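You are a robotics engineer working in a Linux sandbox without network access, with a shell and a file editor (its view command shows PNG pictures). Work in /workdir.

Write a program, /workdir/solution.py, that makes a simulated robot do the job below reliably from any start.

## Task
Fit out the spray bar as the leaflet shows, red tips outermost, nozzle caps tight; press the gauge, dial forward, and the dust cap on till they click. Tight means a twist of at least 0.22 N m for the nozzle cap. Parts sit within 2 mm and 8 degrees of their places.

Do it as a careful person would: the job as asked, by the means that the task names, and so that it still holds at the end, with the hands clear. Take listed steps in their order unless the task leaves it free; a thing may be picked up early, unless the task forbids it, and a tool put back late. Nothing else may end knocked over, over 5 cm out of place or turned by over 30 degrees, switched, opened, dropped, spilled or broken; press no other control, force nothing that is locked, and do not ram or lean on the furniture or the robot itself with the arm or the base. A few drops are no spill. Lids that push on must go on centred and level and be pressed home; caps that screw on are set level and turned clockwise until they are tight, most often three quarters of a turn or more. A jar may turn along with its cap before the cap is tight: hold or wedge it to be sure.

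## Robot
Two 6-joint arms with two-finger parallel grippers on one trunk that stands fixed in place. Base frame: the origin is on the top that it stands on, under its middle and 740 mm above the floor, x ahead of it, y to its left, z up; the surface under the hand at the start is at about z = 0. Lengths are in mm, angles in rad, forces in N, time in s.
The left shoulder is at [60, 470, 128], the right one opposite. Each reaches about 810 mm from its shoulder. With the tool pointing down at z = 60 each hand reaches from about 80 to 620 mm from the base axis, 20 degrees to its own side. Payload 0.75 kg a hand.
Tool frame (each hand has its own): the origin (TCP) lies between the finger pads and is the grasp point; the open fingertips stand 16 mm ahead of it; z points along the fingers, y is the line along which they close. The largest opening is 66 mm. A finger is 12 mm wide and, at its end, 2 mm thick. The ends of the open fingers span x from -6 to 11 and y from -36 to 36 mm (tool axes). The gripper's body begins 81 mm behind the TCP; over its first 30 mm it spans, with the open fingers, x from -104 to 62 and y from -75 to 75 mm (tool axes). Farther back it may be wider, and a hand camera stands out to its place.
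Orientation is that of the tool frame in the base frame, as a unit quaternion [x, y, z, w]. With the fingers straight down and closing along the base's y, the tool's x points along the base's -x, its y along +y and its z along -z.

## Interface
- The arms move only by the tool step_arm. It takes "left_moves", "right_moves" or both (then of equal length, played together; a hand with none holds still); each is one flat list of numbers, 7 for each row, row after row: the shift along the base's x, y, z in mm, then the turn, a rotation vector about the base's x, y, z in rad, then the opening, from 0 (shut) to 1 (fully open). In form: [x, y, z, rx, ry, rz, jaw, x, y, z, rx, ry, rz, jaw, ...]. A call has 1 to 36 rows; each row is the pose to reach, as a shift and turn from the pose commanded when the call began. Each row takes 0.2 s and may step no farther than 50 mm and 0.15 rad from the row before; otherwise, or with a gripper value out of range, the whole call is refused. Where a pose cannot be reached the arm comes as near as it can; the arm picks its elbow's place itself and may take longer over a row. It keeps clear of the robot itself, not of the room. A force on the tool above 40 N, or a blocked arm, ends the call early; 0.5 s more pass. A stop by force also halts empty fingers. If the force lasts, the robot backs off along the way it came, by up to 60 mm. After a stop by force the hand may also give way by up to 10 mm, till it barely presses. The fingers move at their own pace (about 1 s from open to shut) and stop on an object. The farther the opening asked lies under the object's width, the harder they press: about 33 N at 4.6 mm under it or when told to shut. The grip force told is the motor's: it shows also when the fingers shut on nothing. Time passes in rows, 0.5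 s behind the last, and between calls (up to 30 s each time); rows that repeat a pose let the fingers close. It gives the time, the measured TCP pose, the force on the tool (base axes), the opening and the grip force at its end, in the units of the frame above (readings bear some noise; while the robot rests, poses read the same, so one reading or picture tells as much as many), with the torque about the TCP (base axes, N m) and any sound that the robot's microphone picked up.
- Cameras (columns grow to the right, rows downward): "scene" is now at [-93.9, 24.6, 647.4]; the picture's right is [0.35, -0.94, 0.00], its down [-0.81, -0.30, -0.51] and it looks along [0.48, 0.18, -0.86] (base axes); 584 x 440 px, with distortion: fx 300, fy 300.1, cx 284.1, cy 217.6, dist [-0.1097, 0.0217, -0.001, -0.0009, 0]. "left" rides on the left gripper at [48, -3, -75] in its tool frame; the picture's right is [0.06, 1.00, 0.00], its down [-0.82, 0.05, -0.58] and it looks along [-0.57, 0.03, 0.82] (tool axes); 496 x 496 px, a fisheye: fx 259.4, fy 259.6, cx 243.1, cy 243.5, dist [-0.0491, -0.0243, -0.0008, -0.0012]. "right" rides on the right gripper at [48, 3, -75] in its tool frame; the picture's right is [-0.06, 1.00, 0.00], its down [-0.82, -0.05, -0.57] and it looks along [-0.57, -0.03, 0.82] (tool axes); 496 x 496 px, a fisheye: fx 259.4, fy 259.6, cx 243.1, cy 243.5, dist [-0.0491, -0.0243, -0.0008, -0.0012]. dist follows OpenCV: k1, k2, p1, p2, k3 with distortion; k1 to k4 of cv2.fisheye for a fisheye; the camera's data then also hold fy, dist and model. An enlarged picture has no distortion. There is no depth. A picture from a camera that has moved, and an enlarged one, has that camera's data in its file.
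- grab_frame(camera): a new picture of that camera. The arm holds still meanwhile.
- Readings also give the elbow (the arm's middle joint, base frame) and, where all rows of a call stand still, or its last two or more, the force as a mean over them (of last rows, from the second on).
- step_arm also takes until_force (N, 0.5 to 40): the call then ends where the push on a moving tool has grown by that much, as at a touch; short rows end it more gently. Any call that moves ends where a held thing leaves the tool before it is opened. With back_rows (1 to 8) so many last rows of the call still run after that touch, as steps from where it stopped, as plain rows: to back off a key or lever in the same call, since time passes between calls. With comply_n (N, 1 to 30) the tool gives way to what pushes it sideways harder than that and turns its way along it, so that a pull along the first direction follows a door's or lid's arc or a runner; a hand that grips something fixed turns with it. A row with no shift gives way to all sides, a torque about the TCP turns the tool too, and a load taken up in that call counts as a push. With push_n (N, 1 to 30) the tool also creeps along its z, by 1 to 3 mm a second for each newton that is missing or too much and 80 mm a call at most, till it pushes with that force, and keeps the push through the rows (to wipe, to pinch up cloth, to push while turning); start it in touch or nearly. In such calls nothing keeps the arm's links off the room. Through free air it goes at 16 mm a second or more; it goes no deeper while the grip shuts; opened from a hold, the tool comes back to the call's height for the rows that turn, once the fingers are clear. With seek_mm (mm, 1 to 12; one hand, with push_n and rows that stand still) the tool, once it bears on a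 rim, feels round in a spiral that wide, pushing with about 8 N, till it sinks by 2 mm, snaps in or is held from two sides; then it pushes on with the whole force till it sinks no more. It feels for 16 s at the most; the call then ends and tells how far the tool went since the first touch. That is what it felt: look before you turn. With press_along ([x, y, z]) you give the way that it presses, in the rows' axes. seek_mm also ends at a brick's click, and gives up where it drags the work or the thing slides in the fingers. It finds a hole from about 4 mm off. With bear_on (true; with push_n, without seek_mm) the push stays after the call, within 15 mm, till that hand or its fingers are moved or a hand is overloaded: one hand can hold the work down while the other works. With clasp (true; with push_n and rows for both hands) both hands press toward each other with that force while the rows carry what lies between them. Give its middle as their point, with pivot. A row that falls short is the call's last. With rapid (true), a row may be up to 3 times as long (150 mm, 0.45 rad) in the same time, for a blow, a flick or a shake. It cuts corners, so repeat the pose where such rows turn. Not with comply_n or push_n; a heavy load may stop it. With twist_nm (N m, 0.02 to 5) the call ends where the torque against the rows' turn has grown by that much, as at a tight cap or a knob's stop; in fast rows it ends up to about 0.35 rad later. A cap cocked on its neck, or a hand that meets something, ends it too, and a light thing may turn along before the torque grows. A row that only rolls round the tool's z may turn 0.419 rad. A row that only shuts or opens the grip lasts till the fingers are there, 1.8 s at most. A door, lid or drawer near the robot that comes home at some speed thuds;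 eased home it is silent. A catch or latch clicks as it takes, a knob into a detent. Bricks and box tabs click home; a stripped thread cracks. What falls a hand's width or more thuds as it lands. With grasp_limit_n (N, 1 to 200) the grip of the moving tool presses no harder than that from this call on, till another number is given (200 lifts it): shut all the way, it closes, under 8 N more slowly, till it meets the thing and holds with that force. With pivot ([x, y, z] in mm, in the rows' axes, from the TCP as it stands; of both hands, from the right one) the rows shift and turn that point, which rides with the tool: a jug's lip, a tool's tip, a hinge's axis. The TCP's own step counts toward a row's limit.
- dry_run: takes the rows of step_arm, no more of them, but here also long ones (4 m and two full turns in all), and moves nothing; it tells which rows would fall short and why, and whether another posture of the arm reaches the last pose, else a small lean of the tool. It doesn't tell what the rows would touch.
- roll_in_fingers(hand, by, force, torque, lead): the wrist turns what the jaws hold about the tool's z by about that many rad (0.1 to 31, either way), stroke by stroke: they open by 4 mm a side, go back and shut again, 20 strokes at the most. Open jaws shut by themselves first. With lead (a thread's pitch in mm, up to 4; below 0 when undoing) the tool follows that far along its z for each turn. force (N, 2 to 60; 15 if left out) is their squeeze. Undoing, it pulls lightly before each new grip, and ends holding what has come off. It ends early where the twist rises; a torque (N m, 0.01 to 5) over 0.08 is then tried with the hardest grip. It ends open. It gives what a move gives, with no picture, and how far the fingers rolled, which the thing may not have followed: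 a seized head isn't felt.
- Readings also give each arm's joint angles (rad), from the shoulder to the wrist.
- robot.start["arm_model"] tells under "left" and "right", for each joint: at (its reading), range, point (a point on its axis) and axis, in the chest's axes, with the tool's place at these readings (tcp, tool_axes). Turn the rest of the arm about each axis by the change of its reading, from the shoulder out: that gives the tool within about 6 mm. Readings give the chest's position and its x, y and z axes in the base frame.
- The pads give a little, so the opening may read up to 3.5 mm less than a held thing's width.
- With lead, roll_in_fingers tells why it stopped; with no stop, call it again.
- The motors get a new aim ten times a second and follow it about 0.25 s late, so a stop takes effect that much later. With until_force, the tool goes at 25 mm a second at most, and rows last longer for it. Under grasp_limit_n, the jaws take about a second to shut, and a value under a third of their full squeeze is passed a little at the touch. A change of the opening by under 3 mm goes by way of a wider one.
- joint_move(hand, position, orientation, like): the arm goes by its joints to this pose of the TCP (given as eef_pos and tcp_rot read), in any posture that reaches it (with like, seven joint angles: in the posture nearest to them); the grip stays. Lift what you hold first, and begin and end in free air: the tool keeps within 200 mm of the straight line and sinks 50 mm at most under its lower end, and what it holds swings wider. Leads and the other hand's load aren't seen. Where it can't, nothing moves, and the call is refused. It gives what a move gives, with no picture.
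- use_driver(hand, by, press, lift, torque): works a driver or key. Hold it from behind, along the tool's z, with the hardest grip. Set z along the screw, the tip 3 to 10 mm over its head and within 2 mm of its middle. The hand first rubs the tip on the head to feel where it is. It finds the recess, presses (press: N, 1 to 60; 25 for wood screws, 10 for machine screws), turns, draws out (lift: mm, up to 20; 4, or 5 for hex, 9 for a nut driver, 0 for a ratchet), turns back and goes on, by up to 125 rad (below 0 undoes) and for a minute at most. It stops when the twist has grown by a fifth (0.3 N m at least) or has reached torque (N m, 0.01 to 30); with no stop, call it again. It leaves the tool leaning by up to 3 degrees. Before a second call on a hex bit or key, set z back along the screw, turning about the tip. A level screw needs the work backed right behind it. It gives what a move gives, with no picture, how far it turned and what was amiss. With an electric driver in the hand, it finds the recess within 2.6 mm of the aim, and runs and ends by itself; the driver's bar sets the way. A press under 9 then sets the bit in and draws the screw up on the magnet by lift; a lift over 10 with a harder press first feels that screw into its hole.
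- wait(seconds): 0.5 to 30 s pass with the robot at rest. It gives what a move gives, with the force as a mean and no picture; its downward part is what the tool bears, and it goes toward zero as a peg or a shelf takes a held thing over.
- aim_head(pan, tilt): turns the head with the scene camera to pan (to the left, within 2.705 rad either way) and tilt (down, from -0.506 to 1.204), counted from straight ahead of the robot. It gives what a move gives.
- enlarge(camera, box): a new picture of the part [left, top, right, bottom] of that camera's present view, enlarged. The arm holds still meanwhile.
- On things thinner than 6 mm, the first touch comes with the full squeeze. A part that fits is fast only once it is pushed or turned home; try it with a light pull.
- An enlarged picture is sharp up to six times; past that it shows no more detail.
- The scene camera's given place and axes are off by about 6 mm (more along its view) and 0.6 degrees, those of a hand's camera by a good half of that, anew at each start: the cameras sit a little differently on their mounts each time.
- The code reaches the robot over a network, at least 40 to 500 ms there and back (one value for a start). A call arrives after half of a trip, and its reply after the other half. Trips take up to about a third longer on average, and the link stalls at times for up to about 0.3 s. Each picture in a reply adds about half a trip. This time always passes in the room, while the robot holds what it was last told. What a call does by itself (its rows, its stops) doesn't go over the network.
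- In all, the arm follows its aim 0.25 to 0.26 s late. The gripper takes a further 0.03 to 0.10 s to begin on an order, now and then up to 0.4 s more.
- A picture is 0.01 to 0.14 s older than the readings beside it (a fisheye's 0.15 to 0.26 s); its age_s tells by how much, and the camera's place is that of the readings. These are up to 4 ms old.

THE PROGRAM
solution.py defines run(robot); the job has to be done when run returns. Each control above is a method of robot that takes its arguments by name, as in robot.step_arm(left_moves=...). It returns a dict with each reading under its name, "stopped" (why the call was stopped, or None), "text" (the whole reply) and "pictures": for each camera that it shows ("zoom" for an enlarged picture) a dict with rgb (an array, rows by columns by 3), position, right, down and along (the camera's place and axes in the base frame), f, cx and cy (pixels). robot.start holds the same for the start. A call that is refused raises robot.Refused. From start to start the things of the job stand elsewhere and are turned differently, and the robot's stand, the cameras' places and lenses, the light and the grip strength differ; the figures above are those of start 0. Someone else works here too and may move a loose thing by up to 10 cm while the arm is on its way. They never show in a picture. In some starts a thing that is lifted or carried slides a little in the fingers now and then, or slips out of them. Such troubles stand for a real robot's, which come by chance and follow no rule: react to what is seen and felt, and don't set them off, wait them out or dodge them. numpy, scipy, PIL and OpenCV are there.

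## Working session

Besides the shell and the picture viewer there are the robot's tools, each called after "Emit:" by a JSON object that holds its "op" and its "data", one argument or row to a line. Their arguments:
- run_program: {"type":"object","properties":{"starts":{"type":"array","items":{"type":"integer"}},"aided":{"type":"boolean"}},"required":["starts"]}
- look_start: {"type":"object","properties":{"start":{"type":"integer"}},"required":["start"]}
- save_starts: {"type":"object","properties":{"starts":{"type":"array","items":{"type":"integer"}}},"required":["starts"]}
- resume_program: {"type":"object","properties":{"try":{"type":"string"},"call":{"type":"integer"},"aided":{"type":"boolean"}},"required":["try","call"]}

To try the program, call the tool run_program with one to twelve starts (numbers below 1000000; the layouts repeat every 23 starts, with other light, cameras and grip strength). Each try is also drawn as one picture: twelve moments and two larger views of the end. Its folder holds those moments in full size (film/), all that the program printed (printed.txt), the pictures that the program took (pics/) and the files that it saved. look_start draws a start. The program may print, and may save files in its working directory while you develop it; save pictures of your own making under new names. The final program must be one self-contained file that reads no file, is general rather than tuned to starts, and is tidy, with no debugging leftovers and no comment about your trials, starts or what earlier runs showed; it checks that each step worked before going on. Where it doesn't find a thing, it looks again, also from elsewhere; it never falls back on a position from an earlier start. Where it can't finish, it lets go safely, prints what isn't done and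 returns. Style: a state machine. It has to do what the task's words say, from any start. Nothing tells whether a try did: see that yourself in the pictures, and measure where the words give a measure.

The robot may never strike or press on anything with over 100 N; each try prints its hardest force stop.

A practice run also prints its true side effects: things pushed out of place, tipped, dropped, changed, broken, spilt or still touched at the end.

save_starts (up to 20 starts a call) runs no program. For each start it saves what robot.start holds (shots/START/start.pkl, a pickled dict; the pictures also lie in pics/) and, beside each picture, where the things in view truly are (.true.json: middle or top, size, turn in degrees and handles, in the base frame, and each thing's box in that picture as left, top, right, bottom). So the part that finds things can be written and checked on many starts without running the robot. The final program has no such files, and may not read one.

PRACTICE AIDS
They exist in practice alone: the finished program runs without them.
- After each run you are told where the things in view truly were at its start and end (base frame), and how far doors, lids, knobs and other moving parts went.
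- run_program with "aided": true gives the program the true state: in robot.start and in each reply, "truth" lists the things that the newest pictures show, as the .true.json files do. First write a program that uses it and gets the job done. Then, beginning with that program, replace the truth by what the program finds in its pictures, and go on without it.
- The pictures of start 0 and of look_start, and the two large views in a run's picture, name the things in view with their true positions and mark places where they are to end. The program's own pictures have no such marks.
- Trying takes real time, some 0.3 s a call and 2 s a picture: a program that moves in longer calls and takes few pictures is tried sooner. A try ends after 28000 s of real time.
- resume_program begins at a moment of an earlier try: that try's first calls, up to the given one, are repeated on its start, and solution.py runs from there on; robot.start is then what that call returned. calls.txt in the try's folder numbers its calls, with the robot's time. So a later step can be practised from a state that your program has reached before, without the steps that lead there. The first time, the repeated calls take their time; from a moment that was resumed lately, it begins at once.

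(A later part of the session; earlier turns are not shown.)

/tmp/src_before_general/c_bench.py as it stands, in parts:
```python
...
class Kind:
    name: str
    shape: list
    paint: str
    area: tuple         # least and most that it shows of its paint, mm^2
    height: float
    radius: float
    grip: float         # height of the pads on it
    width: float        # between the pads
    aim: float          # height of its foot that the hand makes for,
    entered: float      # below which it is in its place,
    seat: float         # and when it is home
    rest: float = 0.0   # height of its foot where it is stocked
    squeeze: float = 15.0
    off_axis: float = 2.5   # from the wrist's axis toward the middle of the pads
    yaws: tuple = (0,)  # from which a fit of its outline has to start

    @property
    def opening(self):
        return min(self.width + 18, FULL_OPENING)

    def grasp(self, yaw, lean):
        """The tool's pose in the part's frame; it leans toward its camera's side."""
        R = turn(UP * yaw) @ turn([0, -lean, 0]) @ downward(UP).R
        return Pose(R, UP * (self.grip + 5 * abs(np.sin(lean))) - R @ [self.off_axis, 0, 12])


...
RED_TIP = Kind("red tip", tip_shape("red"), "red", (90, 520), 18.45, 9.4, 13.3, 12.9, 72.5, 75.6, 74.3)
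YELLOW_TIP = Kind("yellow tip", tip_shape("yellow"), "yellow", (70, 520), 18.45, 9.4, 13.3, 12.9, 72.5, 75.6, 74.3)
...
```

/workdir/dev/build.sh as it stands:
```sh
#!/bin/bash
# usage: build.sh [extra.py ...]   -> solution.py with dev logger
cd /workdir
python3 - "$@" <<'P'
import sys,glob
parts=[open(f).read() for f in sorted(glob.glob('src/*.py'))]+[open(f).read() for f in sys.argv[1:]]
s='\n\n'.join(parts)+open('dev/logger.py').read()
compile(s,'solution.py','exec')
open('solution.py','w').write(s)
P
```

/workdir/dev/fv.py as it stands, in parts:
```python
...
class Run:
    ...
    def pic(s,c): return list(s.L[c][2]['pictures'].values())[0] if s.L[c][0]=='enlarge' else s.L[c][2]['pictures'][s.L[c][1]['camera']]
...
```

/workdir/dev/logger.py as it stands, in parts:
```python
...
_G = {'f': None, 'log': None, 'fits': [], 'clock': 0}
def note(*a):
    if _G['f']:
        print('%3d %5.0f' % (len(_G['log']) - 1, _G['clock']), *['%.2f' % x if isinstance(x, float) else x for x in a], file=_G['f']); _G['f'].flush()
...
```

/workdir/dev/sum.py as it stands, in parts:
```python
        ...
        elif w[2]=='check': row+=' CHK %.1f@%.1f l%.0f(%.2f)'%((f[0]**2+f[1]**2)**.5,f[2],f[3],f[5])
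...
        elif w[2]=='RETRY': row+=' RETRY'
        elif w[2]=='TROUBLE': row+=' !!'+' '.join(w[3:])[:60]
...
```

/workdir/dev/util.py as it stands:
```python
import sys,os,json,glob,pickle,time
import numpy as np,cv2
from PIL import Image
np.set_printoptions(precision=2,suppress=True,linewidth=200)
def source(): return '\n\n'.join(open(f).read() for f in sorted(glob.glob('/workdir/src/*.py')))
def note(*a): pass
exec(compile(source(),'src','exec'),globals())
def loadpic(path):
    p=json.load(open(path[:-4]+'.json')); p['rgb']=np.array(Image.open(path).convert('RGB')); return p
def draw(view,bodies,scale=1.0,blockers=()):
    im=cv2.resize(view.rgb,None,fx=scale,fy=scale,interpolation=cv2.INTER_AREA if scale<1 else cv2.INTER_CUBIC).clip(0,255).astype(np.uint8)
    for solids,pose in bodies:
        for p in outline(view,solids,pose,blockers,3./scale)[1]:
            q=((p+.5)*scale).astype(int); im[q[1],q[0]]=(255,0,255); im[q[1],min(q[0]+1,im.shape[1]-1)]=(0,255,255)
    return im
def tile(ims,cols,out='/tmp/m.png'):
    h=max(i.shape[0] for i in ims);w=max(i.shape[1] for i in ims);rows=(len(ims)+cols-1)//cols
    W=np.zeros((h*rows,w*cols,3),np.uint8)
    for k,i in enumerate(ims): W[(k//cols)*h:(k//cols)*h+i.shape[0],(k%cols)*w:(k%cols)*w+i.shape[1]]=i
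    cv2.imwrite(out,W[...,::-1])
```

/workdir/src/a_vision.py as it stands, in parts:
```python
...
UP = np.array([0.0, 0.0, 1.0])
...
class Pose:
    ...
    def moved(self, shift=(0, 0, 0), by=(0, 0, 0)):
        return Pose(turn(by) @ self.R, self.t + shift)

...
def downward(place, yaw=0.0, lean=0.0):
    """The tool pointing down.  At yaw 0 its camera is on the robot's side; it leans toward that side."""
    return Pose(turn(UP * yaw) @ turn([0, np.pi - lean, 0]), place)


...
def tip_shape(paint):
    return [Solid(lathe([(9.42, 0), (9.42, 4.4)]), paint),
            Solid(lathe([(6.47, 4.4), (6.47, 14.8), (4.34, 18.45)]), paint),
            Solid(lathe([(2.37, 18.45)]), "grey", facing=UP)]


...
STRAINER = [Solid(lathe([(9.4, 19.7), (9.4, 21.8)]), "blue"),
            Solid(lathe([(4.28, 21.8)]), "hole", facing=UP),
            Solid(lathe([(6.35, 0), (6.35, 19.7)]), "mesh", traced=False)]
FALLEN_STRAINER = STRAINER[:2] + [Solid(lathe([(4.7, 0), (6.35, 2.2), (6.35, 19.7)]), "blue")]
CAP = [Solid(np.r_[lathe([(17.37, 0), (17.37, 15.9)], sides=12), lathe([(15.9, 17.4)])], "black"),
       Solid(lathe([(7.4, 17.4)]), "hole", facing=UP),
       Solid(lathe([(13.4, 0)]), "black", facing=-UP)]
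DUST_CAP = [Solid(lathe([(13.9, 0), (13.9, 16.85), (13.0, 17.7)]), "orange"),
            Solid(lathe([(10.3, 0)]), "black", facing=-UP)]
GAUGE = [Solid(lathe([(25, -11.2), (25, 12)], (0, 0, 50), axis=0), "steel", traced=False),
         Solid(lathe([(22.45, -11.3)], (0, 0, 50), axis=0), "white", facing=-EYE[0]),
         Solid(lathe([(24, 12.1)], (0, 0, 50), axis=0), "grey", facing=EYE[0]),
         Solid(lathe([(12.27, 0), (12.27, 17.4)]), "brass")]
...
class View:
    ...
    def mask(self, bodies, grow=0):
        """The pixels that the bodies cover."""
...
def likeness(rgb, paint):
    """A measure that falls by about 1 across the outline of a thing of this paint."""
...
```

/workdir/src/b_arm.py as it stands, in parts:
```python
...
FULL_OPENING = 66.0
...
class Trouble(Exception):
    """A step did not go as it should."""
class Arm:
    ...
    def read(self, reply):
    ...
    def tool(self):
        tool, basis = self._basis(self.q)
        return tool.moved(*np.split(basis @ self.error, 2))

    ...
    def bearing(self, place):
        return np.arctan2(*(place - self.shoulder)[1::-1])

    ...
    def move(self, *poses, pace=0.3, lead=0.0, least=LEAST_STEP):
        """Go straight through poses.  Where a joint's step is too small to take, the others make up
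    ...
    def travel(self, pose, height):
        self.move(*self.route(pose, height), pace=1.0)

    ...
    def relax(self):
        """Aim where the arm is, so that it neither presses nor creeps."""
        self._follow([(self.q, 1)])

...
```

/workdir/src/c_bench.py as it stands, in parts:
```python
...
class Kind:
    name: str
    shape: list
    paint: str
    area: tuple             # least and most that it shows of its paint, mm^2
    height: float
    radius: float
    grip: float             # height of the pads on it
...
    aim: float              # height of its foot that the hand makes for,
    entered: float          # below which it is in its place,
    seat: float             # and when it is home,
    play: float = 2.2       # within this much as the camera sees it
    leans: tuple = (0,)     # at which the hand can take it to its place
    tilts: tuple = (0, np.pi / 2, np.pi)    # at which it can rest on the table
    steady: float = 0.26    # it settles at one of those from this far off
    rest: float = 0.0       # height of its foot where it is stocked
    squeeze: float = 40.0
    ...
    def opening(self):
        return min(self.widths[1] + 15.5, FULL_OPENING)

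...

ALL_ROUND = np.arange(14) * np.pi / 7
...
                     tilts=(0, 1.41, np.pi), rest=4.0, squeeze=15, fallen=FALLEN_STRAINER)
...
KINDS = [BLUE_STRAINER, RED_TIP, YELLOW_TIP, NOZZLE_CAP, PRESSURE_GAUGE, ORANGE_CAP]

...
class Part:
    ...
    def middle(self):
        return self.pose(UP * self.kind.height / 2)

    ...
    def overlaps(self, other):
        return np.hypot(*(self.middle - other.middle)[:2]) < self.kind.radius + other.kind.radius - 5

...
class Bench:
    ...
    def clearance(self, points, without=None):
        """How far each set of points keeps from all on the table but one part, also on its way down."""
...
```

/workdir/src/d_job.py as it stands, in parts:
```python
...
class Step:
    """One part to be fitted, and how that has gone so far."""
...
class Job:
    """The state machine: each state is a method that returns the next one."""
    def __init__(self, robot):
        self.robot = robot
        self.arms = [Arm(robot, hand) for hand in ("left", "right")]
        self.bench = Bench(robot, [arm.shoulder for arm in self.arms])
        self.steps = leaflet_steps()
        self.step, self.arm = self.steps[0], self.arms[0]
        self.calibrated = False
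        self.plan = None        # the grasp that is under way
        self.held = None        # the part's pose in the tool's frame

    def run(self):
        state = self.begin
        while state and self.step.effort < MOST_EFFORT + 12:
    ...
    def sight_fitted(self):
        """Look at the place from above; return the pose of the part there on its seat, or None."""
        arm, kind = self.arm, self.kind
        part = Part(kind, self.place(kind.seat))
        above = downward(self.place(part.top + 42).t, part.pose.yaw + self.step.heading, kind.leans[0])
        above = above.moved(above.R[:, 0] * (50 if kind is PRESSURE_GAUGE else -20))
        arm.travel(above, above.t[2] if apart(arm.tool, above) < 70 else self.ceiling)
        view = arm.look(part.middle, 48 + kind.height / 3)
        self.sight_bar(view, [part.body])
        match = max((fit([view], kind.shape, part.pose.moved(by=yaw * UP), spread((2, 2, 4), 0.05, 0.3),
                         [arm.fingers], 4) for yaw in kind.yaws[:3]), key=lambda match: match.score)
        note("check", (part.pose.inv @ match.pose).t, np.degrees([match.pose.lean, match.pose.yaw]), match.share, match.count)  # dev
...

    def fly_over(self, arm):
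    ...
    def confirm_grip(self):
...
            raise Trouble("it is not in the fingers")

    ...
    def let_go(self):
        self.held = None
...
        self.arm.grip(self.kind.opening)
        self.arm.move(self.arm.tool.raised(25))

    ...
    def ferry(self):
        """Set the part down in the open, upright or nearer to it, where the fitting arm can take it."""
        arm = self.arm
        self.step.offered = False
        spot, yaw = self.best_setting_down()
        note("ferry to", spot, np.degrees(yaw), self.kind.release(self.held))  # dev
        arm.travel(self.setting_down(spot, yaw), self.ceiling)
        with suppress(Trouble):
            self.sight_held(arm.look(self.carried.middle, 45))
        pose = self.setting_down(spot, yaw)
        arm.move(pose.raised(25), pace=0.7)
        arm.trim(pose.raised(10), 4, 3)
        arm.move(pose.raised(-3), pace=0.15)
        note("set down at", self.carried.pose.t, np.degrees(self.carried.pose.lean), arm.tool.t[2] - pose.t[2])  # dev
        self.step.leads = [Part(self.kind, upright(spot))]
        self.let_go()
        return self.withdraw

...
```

View /tmp/m.png

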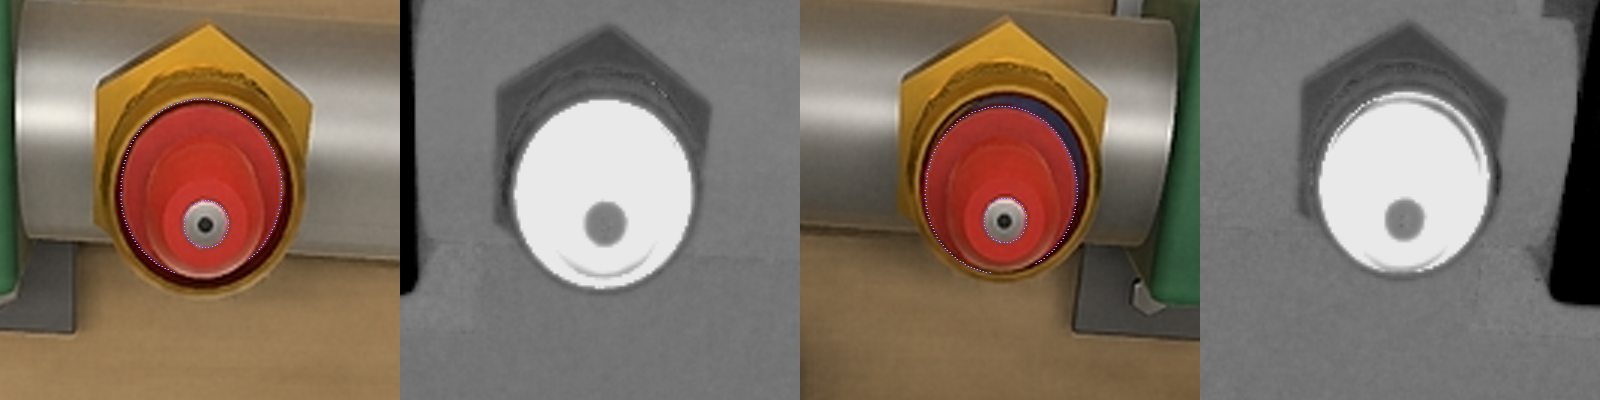

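```bash
cd /workdir && python3 - <<'E'
def sub(path, old, new):
    s=open(path).read(); assert s.count(old)==1,(path,old,s.count(old)); open(path,'w').write(s.replace(old,new))
C,D='src/c_bench.py','src/d_job.py'
s=open(C).read()
a=s.index('ALL_ROUND = '); b=s.index('KINDS = ')
s=s[:a]+'''ALL_ROUND = np.arange(14) * np.pi / 7
BLUE_STRAINER = Kind("strainer", STRAINER, "blue", area=(60, 600), height=21.8, radius=9.4,
                     grip=21.3, widths=(10, 21.3), aim=61, entered=64, seat=52.3, play=4.8,
                     tilts=(0, 1.41, np.pi), rest=4.0, squeeze=15, fallen=FALLEN_STRAINER)
TIPS = RED_TIP, YELLOW_TIP = [
    Kind(paint + " tip", tip_shape(paint), paint, area=(70, 520), height=18.45, radius=9.4,
         grip=13.3, widths=(8, 15.4), aim=72.5, entered=75.6, seat=74.3, play=4.8,
         tilts=(0, 1.83), steady=0.42, squeeze=15) for paint in ("red", "yellow")]
NOZZLE_CAP = Kind("nozzle cap", CAP, "black", area=(260, 1800), height=17.4, radius=17.4,
                  grip=8.0, widths=(29, 36.5), aim=67.5, entered=71, seat=64.8, off_axis=0, yaws=(0, 0.17, 0.35))
PRESSURE_GAUGE = Kind("gauge", GAUGE, "steel", area=(500, 3600), height=75.0, radius=27.0,
                      grip=46.0, widths=(42, 52.5), aim=63, entered=68, seat=60,
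                      leans=(0.26, 0.52), tilts=(0, 1.59, -1.59), steady=0.11, yaws=ALL_ROUND)
ORANGE_CAP = Kind("dust cap", DUST_CAP, "orange", area=(250, 1300), height=17.7, radius=13.9,
                  grip=9.0, widths=(22, 30.3), aim=63, entered=68, seat=60, play=3.0)
'''+s[b:]
open(C,'w').write(s)
sub(C,'''    width: float            # between the pads
''','''    widths: tuple           # least and most between the pads
''')
sub(C,'min(self.width + 18, FULL_OPENING)','min(self.widths[1] + 15.5, FULL_OPENING)')
sub(D,'if not 0.55 * self.kind.width < self.arm.opening < self.kind.width + 2.5:','if not self.kind.widths[0] < self.arm.opening < self.kind.widths[1]:')
sub(D,'''        bare = kind is not BLUE_STRAINER and np.median(likeness(view.rgb[view.mask([part.body])], "blue")) > 0.4
        return part.pose.inv @ match.pose if match.share > 0.52 and match.count > 20 and not bare else None
''','''        there = match.share > 0.52 and match.count > 25
        if kind in TIPS:    # faint in its recess, but it hides the strainer
            there = match.share > 0.3 and np.median(likeness(view.rgb[view.mask([part.body])], "blue")) < 0
        return part.pose.inv @ match.pose if there else None
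''')
sub(D,'''        self.held = None
        self.arm.grip(self.kind.opening)
''','''        self.held = None
        self.arm.relax()
        self.arm.grip(self.kind.opening)
''')
sub(D,'''            arm.relax()
            self.let_go()
''','''            self.let_go()
''')
E
cat > dev/x5.py <<'E'
def leaflet_steps():
    return [Step(k, y) for k, y in ((BLUE_STRAINER, 108), (RED_TIP, 108), (NOZZLE_CAP, 108), (PRESSURE_GAUGE, 176), (ORANGE_CAP, -176))]

_grasp, _best, _T = Job.grasp, Job.best_grasp, {'dropped': [], 'others': []}
_NAME = {'strainer': 'blue strainer', 'red tip': 'red cone tip', 'yellow tip': 'yellow cone tip', 'gauge': 'pressure gauge', 'dust cap': 'orange dust cap'}
def best_grasp(self, parts, favoured=None):
    return _best(self, [p for p in parts if not any(o.kind is p.kind and o.overlaps(p) for o in _T['others'])], favoured)
def grasp(self):
    state = _grasp(self)
    arm, kind = self.arm, self.kind
    if kind in _T['dropped']: return state
    _T['dropped'].append(kind); _T['others'] += [p for p in self.bench.loose if p.kind is kind]
    rng = np.random.default_rng(int(arm.tool.t[0] * 1000))
    spots = np.array([[x, y, 0.0] for x in range(130, 460, 10) for y in range(-400, 500, 10)])
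    reach = np.linalg.norm((spots - arm.shoulder)[:, :2], axis=1)
    room = self.bench.clearance(spots[:, None])
    spot = spots[np.argmax(np.minimum(room, 80) - np.maximum(reach - 450, 0) - np.maximum(280 - reach, 0))]
    pose = downward(spot + 150 * UP, arm.bearing(spot)).moved(by=rng.normal(size=3) * [0.3, 0.3, 0])
    arm.travel(pose, 160)
    arm.jaw = kind.opening
    with suppress(Trouble): arm.move(pose.moved(np.r_[rng.normal(size=2) * 15, 10]), pace=0.5)
    arm.grip(0)
    raise Trouble('forced drop')
_survey = Job.survey
def survey(self):
    state = _survey(self)
    r = [l[2] for l in _G['log'] if l[0] == 'grab_frame'][-1]
    note('TRUE', [(t['centre'], t['tilt']) for t in r.get('truth', []) if t['name'] == _NAME.get(self.kind.name, self.kind.name)
                  and not any(np.hypot(*(o.middle[:2] - t['centre'][:2])) < 20 for o in _T['others'])])
    return state
Job.best_grasp, Job.grasp, Job.survey = best_grasp, grasp, survey
E
python3 - <<'E'
s=open('/workdir/dev/sum.py').read()
s=s.replace("        elif w[2]=='RETRY'","        elif w[2]=='TRUE': row+=' '+''.join(w[3:]).replace('.0','')[:60]\n        elif w[2]=='set': row+=' down%.0f/%.0f'%(f[2],f[3])\n        elif w[2]=='RETRY'")
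open('/workdir/dev/sum.py','w').write(s)
E
dev/build.sh dev/x5.py
```

```text
(no output)
```

Emit:
{"op": "run_program", "data": {
  "starts": [1,4,7],
  "aided": true
}}

```text
start 1: the program ran to its end; ended at 1213 s after 910 calls; force stops 0; side effects: none; picture: runs/019_start1/film.png
truly, at the start (base frame, mm): blue strainer middle [126.0, 282.0, 16.0], turned -65.0 degrees; blue strainer middle [147.0, 236.0, 16.0], turned -65.0 degrees; blue strainer middle [168.0, 191.0, 16.0], turned -65.0 degrees; blue strainer middle [189.0, 145.0, 16.0], turned -65.0 degrees; red cone tip middle [251.0, 161.0, 10.0], turned -113.0 degrees; yellow cone tip middle [243.0, -53.0, 10.0], turned -53.0 degrees; yellow cone tip middle [122.0, 12.0, 10.0], turned -59.0 degrees; red cone tip middle [229.0, 69.0, 10.0], turned -69.0 degrees; nozzle cap middle [194.0, -202.0, 9.0], turned -69.0 degrees; nozzle cap middle [335.0, -71.0, 9.0], turned -69.0 degrees; nozzle cap middle [445.0, -180.0, 9.0], turned -99.0 degrees; nozzle cap middle [387.0, -150.0, 9.0], turned -98.0 degrees; pressure gauge middle [426.0, 363.0, 38.0], turned -59.0 degrees; orange dust cap middle [328.0, 490.0, 9.0], turned -57.0 degrees; strainer rack middle [157.0, 213.0, 7.0], turned -65.0 degrees; leaflet middle [617.0, 394.0, 133.0], turned -79.0 degrees
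truly, at the end (base frame, mm): blue strainer middle [146.0, 236.0, 16.0], turned -65.0 degrees; blue strainer middle [167.0, 191.0, 16.0], turned -65.0 degrees; blue strainer middle [189.0, 145.0, 16.0], turned -65.0 degrees; red cone tip middle [251.0, 161.0, 10.0], turned -113.0 degrees; yellow cone tip middle [243.0, -53.0, 10.0], turned -53.0 degrees; yellow cone tip middle [122.0, 12.0, 10.0], turned -59.0 degrees; red cone tip middle [300.0, 258.0, 83.0], turned -148.0 degrees; nozzle cap middle [300.0, 258.0, 74.0], turned -161.0 degrees; nozzle cap middle [335.0, -71.0, 9.0], turned -69.0 degrees; nozzle cap middle [445.0, -180.0, 9.0], turned -99.0 degrees; nozzle cap middle [387.0, -150.0, 9.0], turned -98.0 degrees; pressure gauge middle [526.0, 314.0, 22.0], turned 103.0 degrees; orange dust cap middle [328.0, 490.0, 9.0], turned -57.0 degrees; strainer rack middle [157.0, 213.0, 7.0], turned -65.0 degrees; leaflet middle [620.0, 393.0, 133.0], turned -79.0 degrees
strainer: forced drop
strainer: it is not where it seemed to be
strainer: it is not where it seemed to be
strainer: it is not where it seemed to be
strainer: it is not where it seemed to be
strainer: it is not where it seemed to be
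red tip: forced drop
nozzle cap: forced drop
nozzle cap: it is not where it seemed to be
nozzle cap: it is not where it seemed to be
nozzle cap: it is not where it seemed to be
nozzle cap: it is not where it seemed to be
nozzle cap: it is not where it seemed to be
nozzle cap: it is not where it seemed to be
nozzle cap: it is not where it seemed to be
nozzle cap: it is not where it seemed to be
nozzle cap: it is not where it seemed to be
nozzle cap: it is not where it seemed to be
gauge: forced drop
gauge: it is not where it seemed to be
gauge: it is not where it seemed to be
gauge: none is to be found within reach
Not done: gauge, +176 mm along the bar
Not done: dust cap, -176 mm along the bar

start 4: the program ran to its end; ended at 1036 s after 699 calls; force stops 0; side effects: none; picture: runs/019_start4/film.png
truly, at the start (base frame, mm): blue strainer middle [48.0, 268.0, 16.0], turned -70.0 degrees; blue strainer middle [65.0, 221.0, 16.0], turned -70.0 degrees; blue strainer middle [82.0, 174.0, 16.0], turned -70.0 degrees; blue strainer middle [99.0, 127.0, 16.0], turned -70.0 degrees; red cone tip middle [224.0, 126.0, 10.0], turned -81.0 degrees; yellow cone tip middle [129.0, 10.0, 10.0], turned -127.0 degrees; yellow cone tip middle [278.0, -85.0, 10.0], turned -96.0 degrees; red cone tip middle [111.0, 64.0, 10.0], turned -65.0 degrees; nozzle cap middle [74.0, -33.0, 9.0], turned -88.0 degrees; nozzle cap middle [271.0, -8.0, 9.0], turned -103.0 degrees; nozzle cap middle [405.0, -108.0, 9.0], turned -105.0 degrees; nozzle cap middle [262.0, -248.0, 9.0], turned -77.0 degrees; pressure gauge middle [305.0, 414.0, 38.0], turned -87.0 degrees; orange dust cap middle [162.0, 342.0, 9.0], turned -111.0 degrees; leaflet middle [524.0, 476.0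, 133.0], turned -108.0 degrees; strainer rack middle [74.0, 197.0, 7.0], turned -70.0 degrees
truly, at the end (base frame, mm): blue strainer middle [48.0, 268.0, 16.0], turned -70.0 degrees; blue strainer middle [82.0, 174.0, 16.0], turned -70.0 degrees; blue strainer middle [99.0, 127.0, 16.0], turned -70.0 degrees; red cone tip middle [300.0, 259.0, 84.0], turned -106.0 degrees; yellow cone tip middle [129.0, 10.0, 10.0], turned -127.0 degrees; yellow cone tip middle [278.0, -85.0, 10.0], turned -96.0 degrees; red cone tip middle [111.0, 64.0, 10.0], turned -65.0 degrees; nozzle cap middle [74.0, -33.0, 9.0], turned -88.0 degrees; nozzle cap middle [271.0, -8.0, 9.0], turned -103.0 degrees; nozzle cap middle [141.0, -381.0, 17.0], turned -43.0 degrees; nozzle cap middle [262.0, -248.0, 9.0], turned -77.0 degrees; pressure gauge middle [305.0, 414.0, 38.0], turned -87.0 degrees; orange dust cap middle [162.0, 342.0, 9.0], turned -111.0 degrees; leaflet middle [565.0, 506.0, 133.0], turned -101.0 degrees; strainer rack middle [74.0, 197.0, 7.0], turned -70.0 degrees
strainer: forced drop
strainer: the left arm was stopped: stopped in row 5 (left hand): the arm was blocked; the commanded pose is now the measured one
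strainer: it is not where it seemed to be
strainer: it is not where it seemed to be
strainer: it is not where it seemed to be
strainer: it is not where it seemed to be
strainer: it is not where it seemed to be
strainer: it is not where it seemed to be
strainer: it is not where it seemed to be
strainer: it is not where it seemed to be
strainer: it is not where it seemed to be
strainer: it is not where it seemed to be
strainer: it is not where it seemed to be
strainer: it is not where it seemed to be
strainer: it is not where it seemed to be
strainer: it is not where it seemed to be
strainer: it is not where it seemed to be
strainer: it is not where it seemed to be
strainer: it is not where it seemed to be
strainer: it is not where it seemed to be
strainer: it is not where it seemed to be
strainer: it is not where it seemed to be
red tip: forced drop
nozzle cap: forced drop
nozzle cap: it is not where it seemed to be
nozzle cap: it is not where it seemed to be
nozzle cap: it is not where it seemed to be
nozzle cap: it is not where it seemed to be
nozzle cap: it is not where it seemed to be
nozzle cap: it is not where it seemed to be
nozzle cap: it is not where it seemed to be
nozzle cap: it is not where it seemed to be
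nozzle cap: it is not where it seemed to be
nozzle cap: it is not where it seemed to be
nozzle cap: it is not where it seemed to be
nozzle cap: it is not where it seemed to be
nozzle cap: it is not where it seemed to be
nozzle cap: it is not where it seemed to be
nozzle cap: it is not where it seemed to be
nozzle cap: it is not where it seemed to be
nozzle cap: it is not where it seemed to be
nozzle cap: it is not where it seemed to be
nozzle cap: it is not where it seemed to be
nozzle cap: none is to be found within reach
Not done: nozzle cap, +108 mm along the bar
Not done: gauge, +176 mm along the bar
Not done: dust cap, -176 mm along the bar

start 7: the program ran to its end; ended at 319 s after 239 calls; force stops 0; side effects: none; picture: runs/019_start7/film.png
truly, at the start (base frame, mm): blue strainer middle [55.0, 310.0, 16.0], turned -74.0 degrees; blue strainer middle [68.0, 262.0, 16.0], turned -74.0 degrees; blue strainer middle [82.0, 214.0, 16.0], turned -74.0 degrees; blue strainer middle [96.0, 166.0, 16.0], turned -74.0 degrees; red cone tip middle [209.0, 139.0, 10.0], turned -93.0 degrees; yellow cone tip middle [135.0, -5.0, 10.0], turned -89.0 degrees; yellow cone tip middle [248.0, 25.0, 10.0], turned -59.0 degrees; red cone tip middle [198.0, 48.0, 10.0], turned -110.0 degrees; nozzle cap middle [265.0, -57.0, 9.0], turned -98.0 degrees; nozzle cap middle [215.0, -153.0, 9.0], turned -75.0 degrees; nozzle cap middle [344.0, -165.0, 9.0], turned -86.0 degrees; nozzle cap middle [260.0, -241.0, 9.0], turned -82.0 degrees; pressure gauge middle [254.0, 377.0, 38.0], turned -87.0 degrees; orange dust cap middle [221.0, 488.0, 9.0], turned -75.0 degrees; leaflet middle [446.0, 411.0, 133.0], turned -89.0 degrees; strainer rack middle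 [75.0, 238.0, 7.0], turned -74.0 degrees
truly, at the end (base frame, mm): blue strainer middle [300.0, 257.0, 63.0], turned -90.0 degrees; blue strainer middle [69.0, 262.0, 16.0], turned -74.0 degrees; blue strainer middle [82.0, 214.0, 16.0], turned -74.0 degrees; blue strainer middle [96.0, 166.0, 16.0], turned -74.0 degrees; red cone tip middle [209.0, 138.0, 10.0], turned -93.0 degrees; yellow cone tip middle [135.0, -5.0, 10.0], turned -89.0 degrees; yellow cone tip middle [248.0, 25.0, 10.0], turned -59.0 degrees; red cone tip middle [200.0, 152.0, 8.0], turned -65.0 degrees; nozzle cap middle [265.0, -57.0, 9.0], turned -98.0 degrees; nozzle cap middle [215.0, -153.0, 9.0], turned -75.0 degrees; nozzle cap middle [344.0, -165.0, 9.0], turned -86.0 degrees; nozzle cap middle [260.0, -241.0, 9.0], turned -82.0 degrees; pressure gauge middle [254.0, 377.0, 38.0], turned -87.0 degrees; orange dust cap middle [221.0, 488.0, 9.0], turned -75.0 degrees; leaflet middle [446.0, 411.0, 133.0], turned -89.0 degrees; strainer rack middle [76.0, 238.0, 7.0], turned -74.0 degrees
strainer: forced drop
red tip: forced drop
red tip: none is to be found within reach
Not done: red tip, +108 mm along the bar
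Not done: nozzle cap, +108 mm along the bar
Not done: gauge, +176 mm along the bar
Not done: dust cap, -176 mm along the bar
```

```bash
cd /workdir; python3 dev/sum.py runs/019_start1 runs/019_start4 runs/019_start7 | sed 's/!!it is not where it seemed to be/!!/' | cut -c1-230
```

```text
runs/019_start1
  15   22 stra [([126,282,16],0),([147,236,16],0),([168,191,16],0),([189,14 l m18 l0.0 y-75 z6(0.99) z6(0.88) miss0.7 o17.9 !!forced drop
  33   53 stra [([376,251,8],81)] SEARCH l m22 l0.0 y-15 z9T81(0.55) !!
  43   68 stra [([376,251,8],81)] l m15 l0.0 y150 z4(0.04) !!
  54   88 stra [([376,251,8],81)] r m9 l0.0 y-30 z7T81(0.21) !!
  63  104 stra [([376,251,8],81)] l m8 l0.3 y-30 z7T81(0.16) !!
  72  118 stra [([376,251,8],81)] l m8 l0.3 y30 z4(0.00) !!
  81  134 stra [([376,251,8],81)] l m1 l0.0 y30 z9T81(0.61) z9T81(0.69) miss0.3 o17.9 FERRY h-18.4,17.8 down8/81
 106  175 stra [([188,-3,8],81)] l m22 l0.0 y-75 z10T81(0.64) >l m-5 l0.8 y-91 z10T81(0.87) miss-0.6 o17.7 FERRY h-10.8,31.4 down3/1
 135  221 stra [([188,7,11],0)] l m22 l0.0 y-75 z4(0.99) z4(0.90) miss-0.9 o17.9 h3.0,35.1 |0.6@83.5 |0.4@60.9 CHK 0.6@2.3 l0(0.81)
 166  265 red  [([251,161,10],0),([229,69,10],0)] l m21 l0.0 y-15 z-0(1.00) z2(0.87) miss1.2 o11.5 !!forced drop
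 186  299 red  [([381,141,8],105)] l m21 l0.0 y-15 z11T106(1.00) >l m-24 l-0.7 y52 z12T108(0.95) miss1.3 o11.7 FERRY h14.9,17.6 down5/18
 212  343 red  [([199,29,10],0)] l m22 l0.0 y-75 z0(1.00) z3(0.91) miss-0.3 o12.0 h4.3,26.1 |0.8@83.1 |0.6@75.1 CHK 0.8@1.5 l2(0.66)
 237  380 nozz [([194,-202,9],0),([335,-71,9],0),([445,-180,9],0),([387,-15 r m14 l0.0 y60 z3(0.93) z3(0.79) miss0.2 o34.0 !!forced drop
 256  413 nozz [([249,-303,17],90)] r m14 l0.0 y45 z19T89(0.85) >r m-5 l-0.7 y74 z18T90(0.89) miss-0.3 o33.8 FERRY h5.1,19.7 down2/4
 282  454 nozz [] l m22 l0.0 y-75 z19T179(0.96) >l m-68 l0.8 y-75 z20T179(0.79) miss0.1 o32.4 FERRY h-3.6,8.3 down21/94
 309  500 nozz [([194,28,17],90)] l m22 l0.0 y-75 z20T90(0.95) z18T89(0.71) miss0.9 o34.0 FERRY h-7.1,11.7 down18/89
 333  540 nozz [([197,30,17],90)] l m22 l0.0 y-75 z17T89(0.79) >l m-7 l0.8 y-60 z18T89(0.56) !!
 346  562 nozz [([197,30,17],90)] l m8 l0.3 y30 z0(0.00) !!
 355  577 nozz [([197,30,17],90)] l m2 l0.0 y-75 z17T89(0.60) !!
 364  592 nozz [([197,30,17],90)] l m-14 l-0.3 y150 z0(0.00) !!
 375  613 nozz [([197,30,17],90)] SEARCH l m8 l0.3 y30 z20T90(0.09) !!
 385  631 nozz [([197,30,17],90)] l m-12 l0.3 y75 z0(0.00) !!
 394  647 nozz [([197,30,17],90)] SEARCH l m22 l0.0 y-15 z19T90(0.27) !!
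 419  680 nozz [([197,30,17],90)] l m21 l0.0 y15 z16T91(0.24) !!
 428  693 nozz [([197,30,17],90)] l m1 l0.0 y30 z18T90(0.22) !!
 437  706 nozz [([197,30,17],90)] l m1 l0.0 y-60 z17T90(0.38) !!
 446  721 nozz [([197,30,17],90)] SEARCH l m-19 l0.0 y-30 z19T90(0.89) >l m-63 l0.8 y-59 z18T89(0.61) miss-1.5 o34.0 FERRY h-3.6,19.0 down2/3
 492  791 nozz [([197,28,9],0)] l m-19 l0.0 y-30 z1(0.95) z2(0.83) miss0.3 o32.7 h0.7,20.2 |0.4@80.9 |0.1@69.4 s19.2 t0.24 t0.29 t0.37 CHK 0.1@0.3 l0(0.88)
 553  910 gaug [([426,363,38],0)] l m22 l0.3 y-0 z-0(0.90) z-0(0.99) miss0.8 o49.0 !!forced drop
 575  944 gaug [([526,314,22],75)] SEARCH SEARCH l m16 l0.5 y-0 z15T91(0.37) !!
 644  997 gaug [([526,314,22],75)] l m-19 l0.5 y-0 z-1(0.45) !!
 653 1011 gaug [([526,314,22],75)] SEARCH SEARCH SEARCH SEARCH SEARCH SEARCH SEARCH SEARCH SEARCH SEARCH SEARCH !!none is to be found within reach
runs/019_start4
  15   20 stra [([48,268,16],0),([65,221,16],0),([82,174,16],0),([99,127,16 l m18 l0.0 y-90 z6(0.96) z7(0.89) miss-0.5 o17.9 !!forced drop
  33   49 stra [([375,161,8],81)] SEARCH l m22 l0.0 y-30 z7T81(0.85) >l m-5 l0.8 y-134 !!the left arm was stopped: stopped in row 5 (left hand): the 
  47   72 stra [([375,161,8],81)] l m8 l0.3 y30 z5(0.05) !!
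  56   87 stra [([375,161,8],81)] l m-13 l0.3 y-15 z4(0.00) !!
  65  101 stra [([375,161,8],81)] l m-27 l-0.5 y46 z8T81(0.81) z2T80(0.54) !!
  78  118 stra [([375,161,8],81)] SEARCH l m22 l0.0 y-45 z6T81(0.07) !!
 103  147 stra [([375,161,8],81)] l m11 l0.0 y75 z5(0.05) !!
 112  161 stra [([375,161,8],81)] r m7 l0.0 y105 z4(0.14) !!
 121  177 stra [([375,161,8],81)] l m13 l0.0 y-120 z4(0.13) !!
 130  193 stra [([375,161,8],81)] l m0 l0.0 y-120 z6T81(0.09) !!
 139  209 stra [([375,161,8],81)] l m-11 l0.0 y-105 z6T81(0.04) !!
 148  224 stra [([375,161,8],81)] r m-13 l0.0 y-60 z5(0.14) !!
 157  239 stra [([375,161,8],81)] l m-16 l0.3 y30 z4(0.22) !!
 166  250 stra [([375,161,8],81)] SEARCH r m14 l0.0 y45 z4(0.12) !!
 191  281 stra [([375,161,8],81)] r m8 l0.0 y-15 z5(0.09) !!
 200  293 stra [([375,161,8],81)] l m7 l-0.3 y-15 z6T81(0.15) !!
 209  310 stra [([375,161,8],81)] r m-7 l0.0 y90 z6T81(0.07) !!
 218  324 stra [([375,161,8],81)] r m-13 l0.0 y60 z4(0.10) !!
 227  339 stra [([375,161,8],81)] r m-14 l-0.3 y-15 z6T81(0.09) !!
 236  353 stra [([375,161,8],81)] r m-27 l0.0 y-0 z6T81(0.12) !!
 245  366 stra [([375,161,8],81)] r m-34 l0.0 y165 z6T81(0.14) !!
 256  386 stra [([375,161,8],81)] r m-34 l-0.3 y-60 z6T81(0.14) !!
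 265  401 stra [([375,161,8],81)] SEARCH l m-18 l0.0 y-30 z7T81(0.85) >l m-58 l-0.7 y46 z7T81(0.68) miss1.6 o17.9 FERRY h18.1,28.1 down1/1
 290  443 stra [([184,196,11],0)] l m22 l0.0 y-75 z2(1.00) z1(0.88) miss1.2 o17.9 h1.6,31.6 |0.5@80.3 |1.2@62.4 CHK 0.5@2.9 l0(0.84)
 314  476 red  [([224,126,10],0),([111,64,10],0)] l m22 l0.0 y-45 z-1(1.00) z0(0.90) miss1.1 o11.8 !!forced drop
 332  504 red  [([339,483,10],0)] l m21 l0.0 y30 z-1(1.00) z0(0.95) miss-0.0 o11.8 h3.2,25.7 |0.6@82.0 |0.7@74.1 CHK 1.0@1.9 l1(0.72)
 358  536 nozz [([74,-33,9],0),([271,-8,9],0),([405,-108,9],0),([262,-248,9 r m14 l0.0 y45 z0(0.93) z1(0.77) miss1.4 o33.0 !!forced drop
 380  570 nozz [([141,-381,17],90)] SEARCH l m15 l0.0 y45 z17T90(0.13) !!
 390  584 nozz [([141,-381,17],90)] l m8 l0.3 y45 z20T90(0.35) !!
 399  599 nozz [([141,-381,17],90)] l m-11 l0.0 y-135 z19T90(0.22) !!
 409  617 nozz [([141,-381,17],90)] l m-15 l0.3 y-0 z18T90(0.30) !!
 418  631 nozz [([141,-381,17],90)] SEARCH l m11 l0.0 y-165 z16T90(0.29) !!
 445  670 nozz [([141,-381,17],90)] l m-12 l0.0 y-120 z17T90(0.35) !!
 454  687 nozz [([141,-381,17],90)] SEARCH SEARCH l m-40 l0.0 y45 z17T90(0.08) !!
 480  719 nozz [([141,-381,17],90)] SEARCH l m18 l0.0 y-90 z17T90(0.32) !!
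 505  751 nozz [([141,-381,17],90)] l m-8 l0.0 y75 z18T90(0.24) !!
 514  765 nozz [([141,-381,17],90)] l m-34 l0.0 y120 z18T90(0.48) !!
 523  781 nozz [([141,-381,17],90)] l m-37 l0.3 y45 z18T90(0.35) !!
 532  793 nozz [([141,-381,17],90)] SEARCH SEARCH l m-34 l-0.3 y180 z24T90(0.34) !!
 560  836 nozz [([141,-381,17],90)] l m-62 l0.5 y-105 z18T90(0.16) !!
 569  852 nozz [([141,-381,17],90)] l m-63 l-0.7 y150 z18T90(0.20) !!
 580  873 nozz [([141,-381,17],90)] SEARCH l m-58 l0.0 y-90 z17T90(0.32) !!
 605  906 nozz [([141,-381,17],90)] l m-64 l0.0 y-165 z17T90(0.29) !!
 616  927 nozz [([141,-381,17],90)] SEARCH SEARCH l m-85 l0.0 y-135 z18T90(0.20) !!
 643  965 nozz [([141,-381,17],90)] SEARCH l m-79 l0.5 y-120 z18T90(0.21) !!
 668  998 nozz [([141,-381,17],90)] l m-86 l0.5 y-0 z15T90(0.35) !!
 677 1011 nozz [([141,-381,17],90)] SEARCH SEARCH !!none is to be found within reach
runs/019_start7
  15   19 stra [([55,310,16],0),([68,262,16],0),([82,214,16],0),([96,166,16 l m18 l0.0 y-90 z7(0.97) z7(0.88) miss0.6 o17.9 !!forced drop
  34   47 stra [([202,230,8],81)] SEARCH l m22 l0.0 y-60 z9T81(0.83) z9T81(0.79) miss1.7 o17.8 FERRY h-19.2,13.9 down7/81
  57   86 stra [([184,221,8],81)] l m22 l0.0 y-60 z9T81(0.71) >l m-3 l-0.7 y-161 z10T81(0.71) miss0.2 o17.8 FERRY h16.2,28.7 down3/2
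  81  123 stra [([182,224,11],0)] l m22 l0.0 y-60 z3(0.97) z2(0.90) miss0.4 o17.9 h2.4,33.5 |0.7@83.8 |0.3@60.9 CHK 0.7@2.2 l1(0.85)
 105  152 red  [([209,139,10],0),([198,48,10],0)] l m22 l0.0 y-75 z1(1.00) z3(0.95) miss0.3 o11.7 !!forced drop
 125  182 red  [] SEARCH SEARCH SEARCH SEARCH SEARCH SEARCH SEARCH SEARCH SEARCH SEARCH SEARCH SEARCH SEARCH !!none is to be found within reach
```

View /workdir/runs/019_start4/film.png

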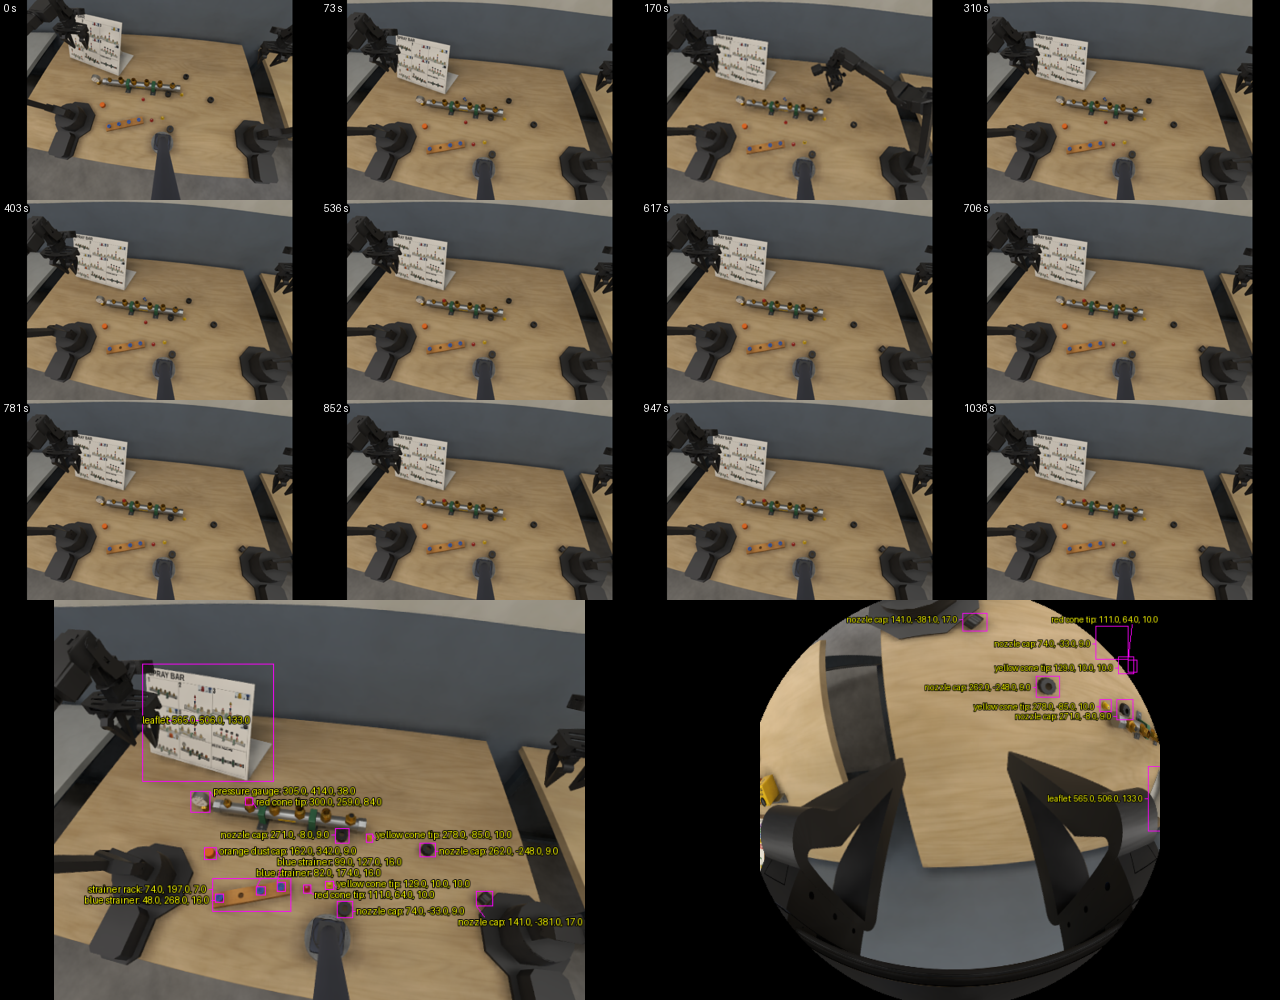

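```bash
cd /workdir && grep -h " leads " runs/019_start4/dev.txt runs/019_start1/dev.txt | sed 's/array//g; s/[()]//g; s/\. */ /g; s/ \+/ /g' | awk 'NR<=8 || (NR>=16 && NR<=23)' | cut -c1-260; cd dev; python3 - <<'E'
from fv import *
R=Run('019_start4')
for i in range(38,44):
    n,k,r=R.L[i]
    if n=='step_arm': print(i,r['left_eef_pos'],r['left_elbow'],r['stopped'])
print([t for t in R.L[0][2]['truth'] if t['name']=='leaflet'])
ims=[R.pic(c)['rgb'] for c in [i for i,l in enumerate(R.L) if l[0]=='grab_frame' and l[1]['camera']=='left'][1:6]]
ims.append(R.pic(34)['rgb'][:,40:536] if R.L[34][0]=='grab_frame' else R.pic(35)['rgb'][:,40:536])
tile(ims,3)
E
```

```text
 35 49 leads [[ 72 , 164 ], [ 38 , 258 ], [ 89 , 116 ], [354 , 147 ], [522 , 784 ]]
 95 136 leads [[ 84 , 119 ], [ 67 , 166 ], [358 , 143 ], [420 , 294 ], [384 , -96 ], [431 , 317 ], [300 , 370 ]]
183 268 leads [[ 69 , -53 ], [ 226 , -250 ], [ 266 , -247 ]]
267 401 leads [[ 72 , 164 ], [ 38 , 258 ], [ 89 , 116 ], [354 , 147 ], [519 , 785 ]]
382 570 leads [[323 , 433 ], [ 62 , -43 ], [ 250 , -260 ], [261 , -19 ], [552 , 804 ]]
435 649 leads [[427 , 311 ], [438 , 311 ]]
471 704 leads [[ 66 , -48 ], [ 128 , -394 ]]
472 704 leads [[323 , 433 ], [ 62 , -43 ], [ 250 , -260 ], [261 , -19 ]]
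694 1028 leads [[ 66 , -48 ], [ 126 , -393 ]]
 35 53 leads [[172 , 203 ], [336 , -59 ], [193 , 158 ], [151 , 249 ], [530 , 782 ], [367 , 260 ], [555 , 187 ], [475 , 578 ]]
377 613 leads [[ 393 , -136 ], [ 450 , -165 ], [205 , 42 ], [540 , 800 ], [348 , -61 ]]
411 666 leads [[203 , 40 ], [423 , 384 ], [443 , 359 ]]
463 741 leads [[ 121 , -380 ], [201 , 52 ], [ 392 , -138 ], [ 437 , -166 ], [ 448 , -169 ]]
577 944 leads [[-75 , 24 ]]
636 982 leads [[538 , 296 ]]
670 1031 leads []
40 [386.2, 171.6, 143.4] [224.2, 396.2, 375.0] None
41 [384.4, 171.1, 83.0] [242.0, 387.0, 359.9] stopped in row 5 (left hand): the arm was blocked; the commanded pose is now the measured one
42 [384.5, 171.0, 83.4] [242.0, 387.0, 359.9] None
43 [384.7, 170.5, 84.0] [242.0, 387.0, 359.9] None
[{'name': 'leaflet', 'centre': [524.0, 476.0, 133.0], 'size': [420.0, 193.0, 265.0], 'yaw': -108.0, 'tilt': 0, 'foot_top_z': [0.0, 265.0]}]
```

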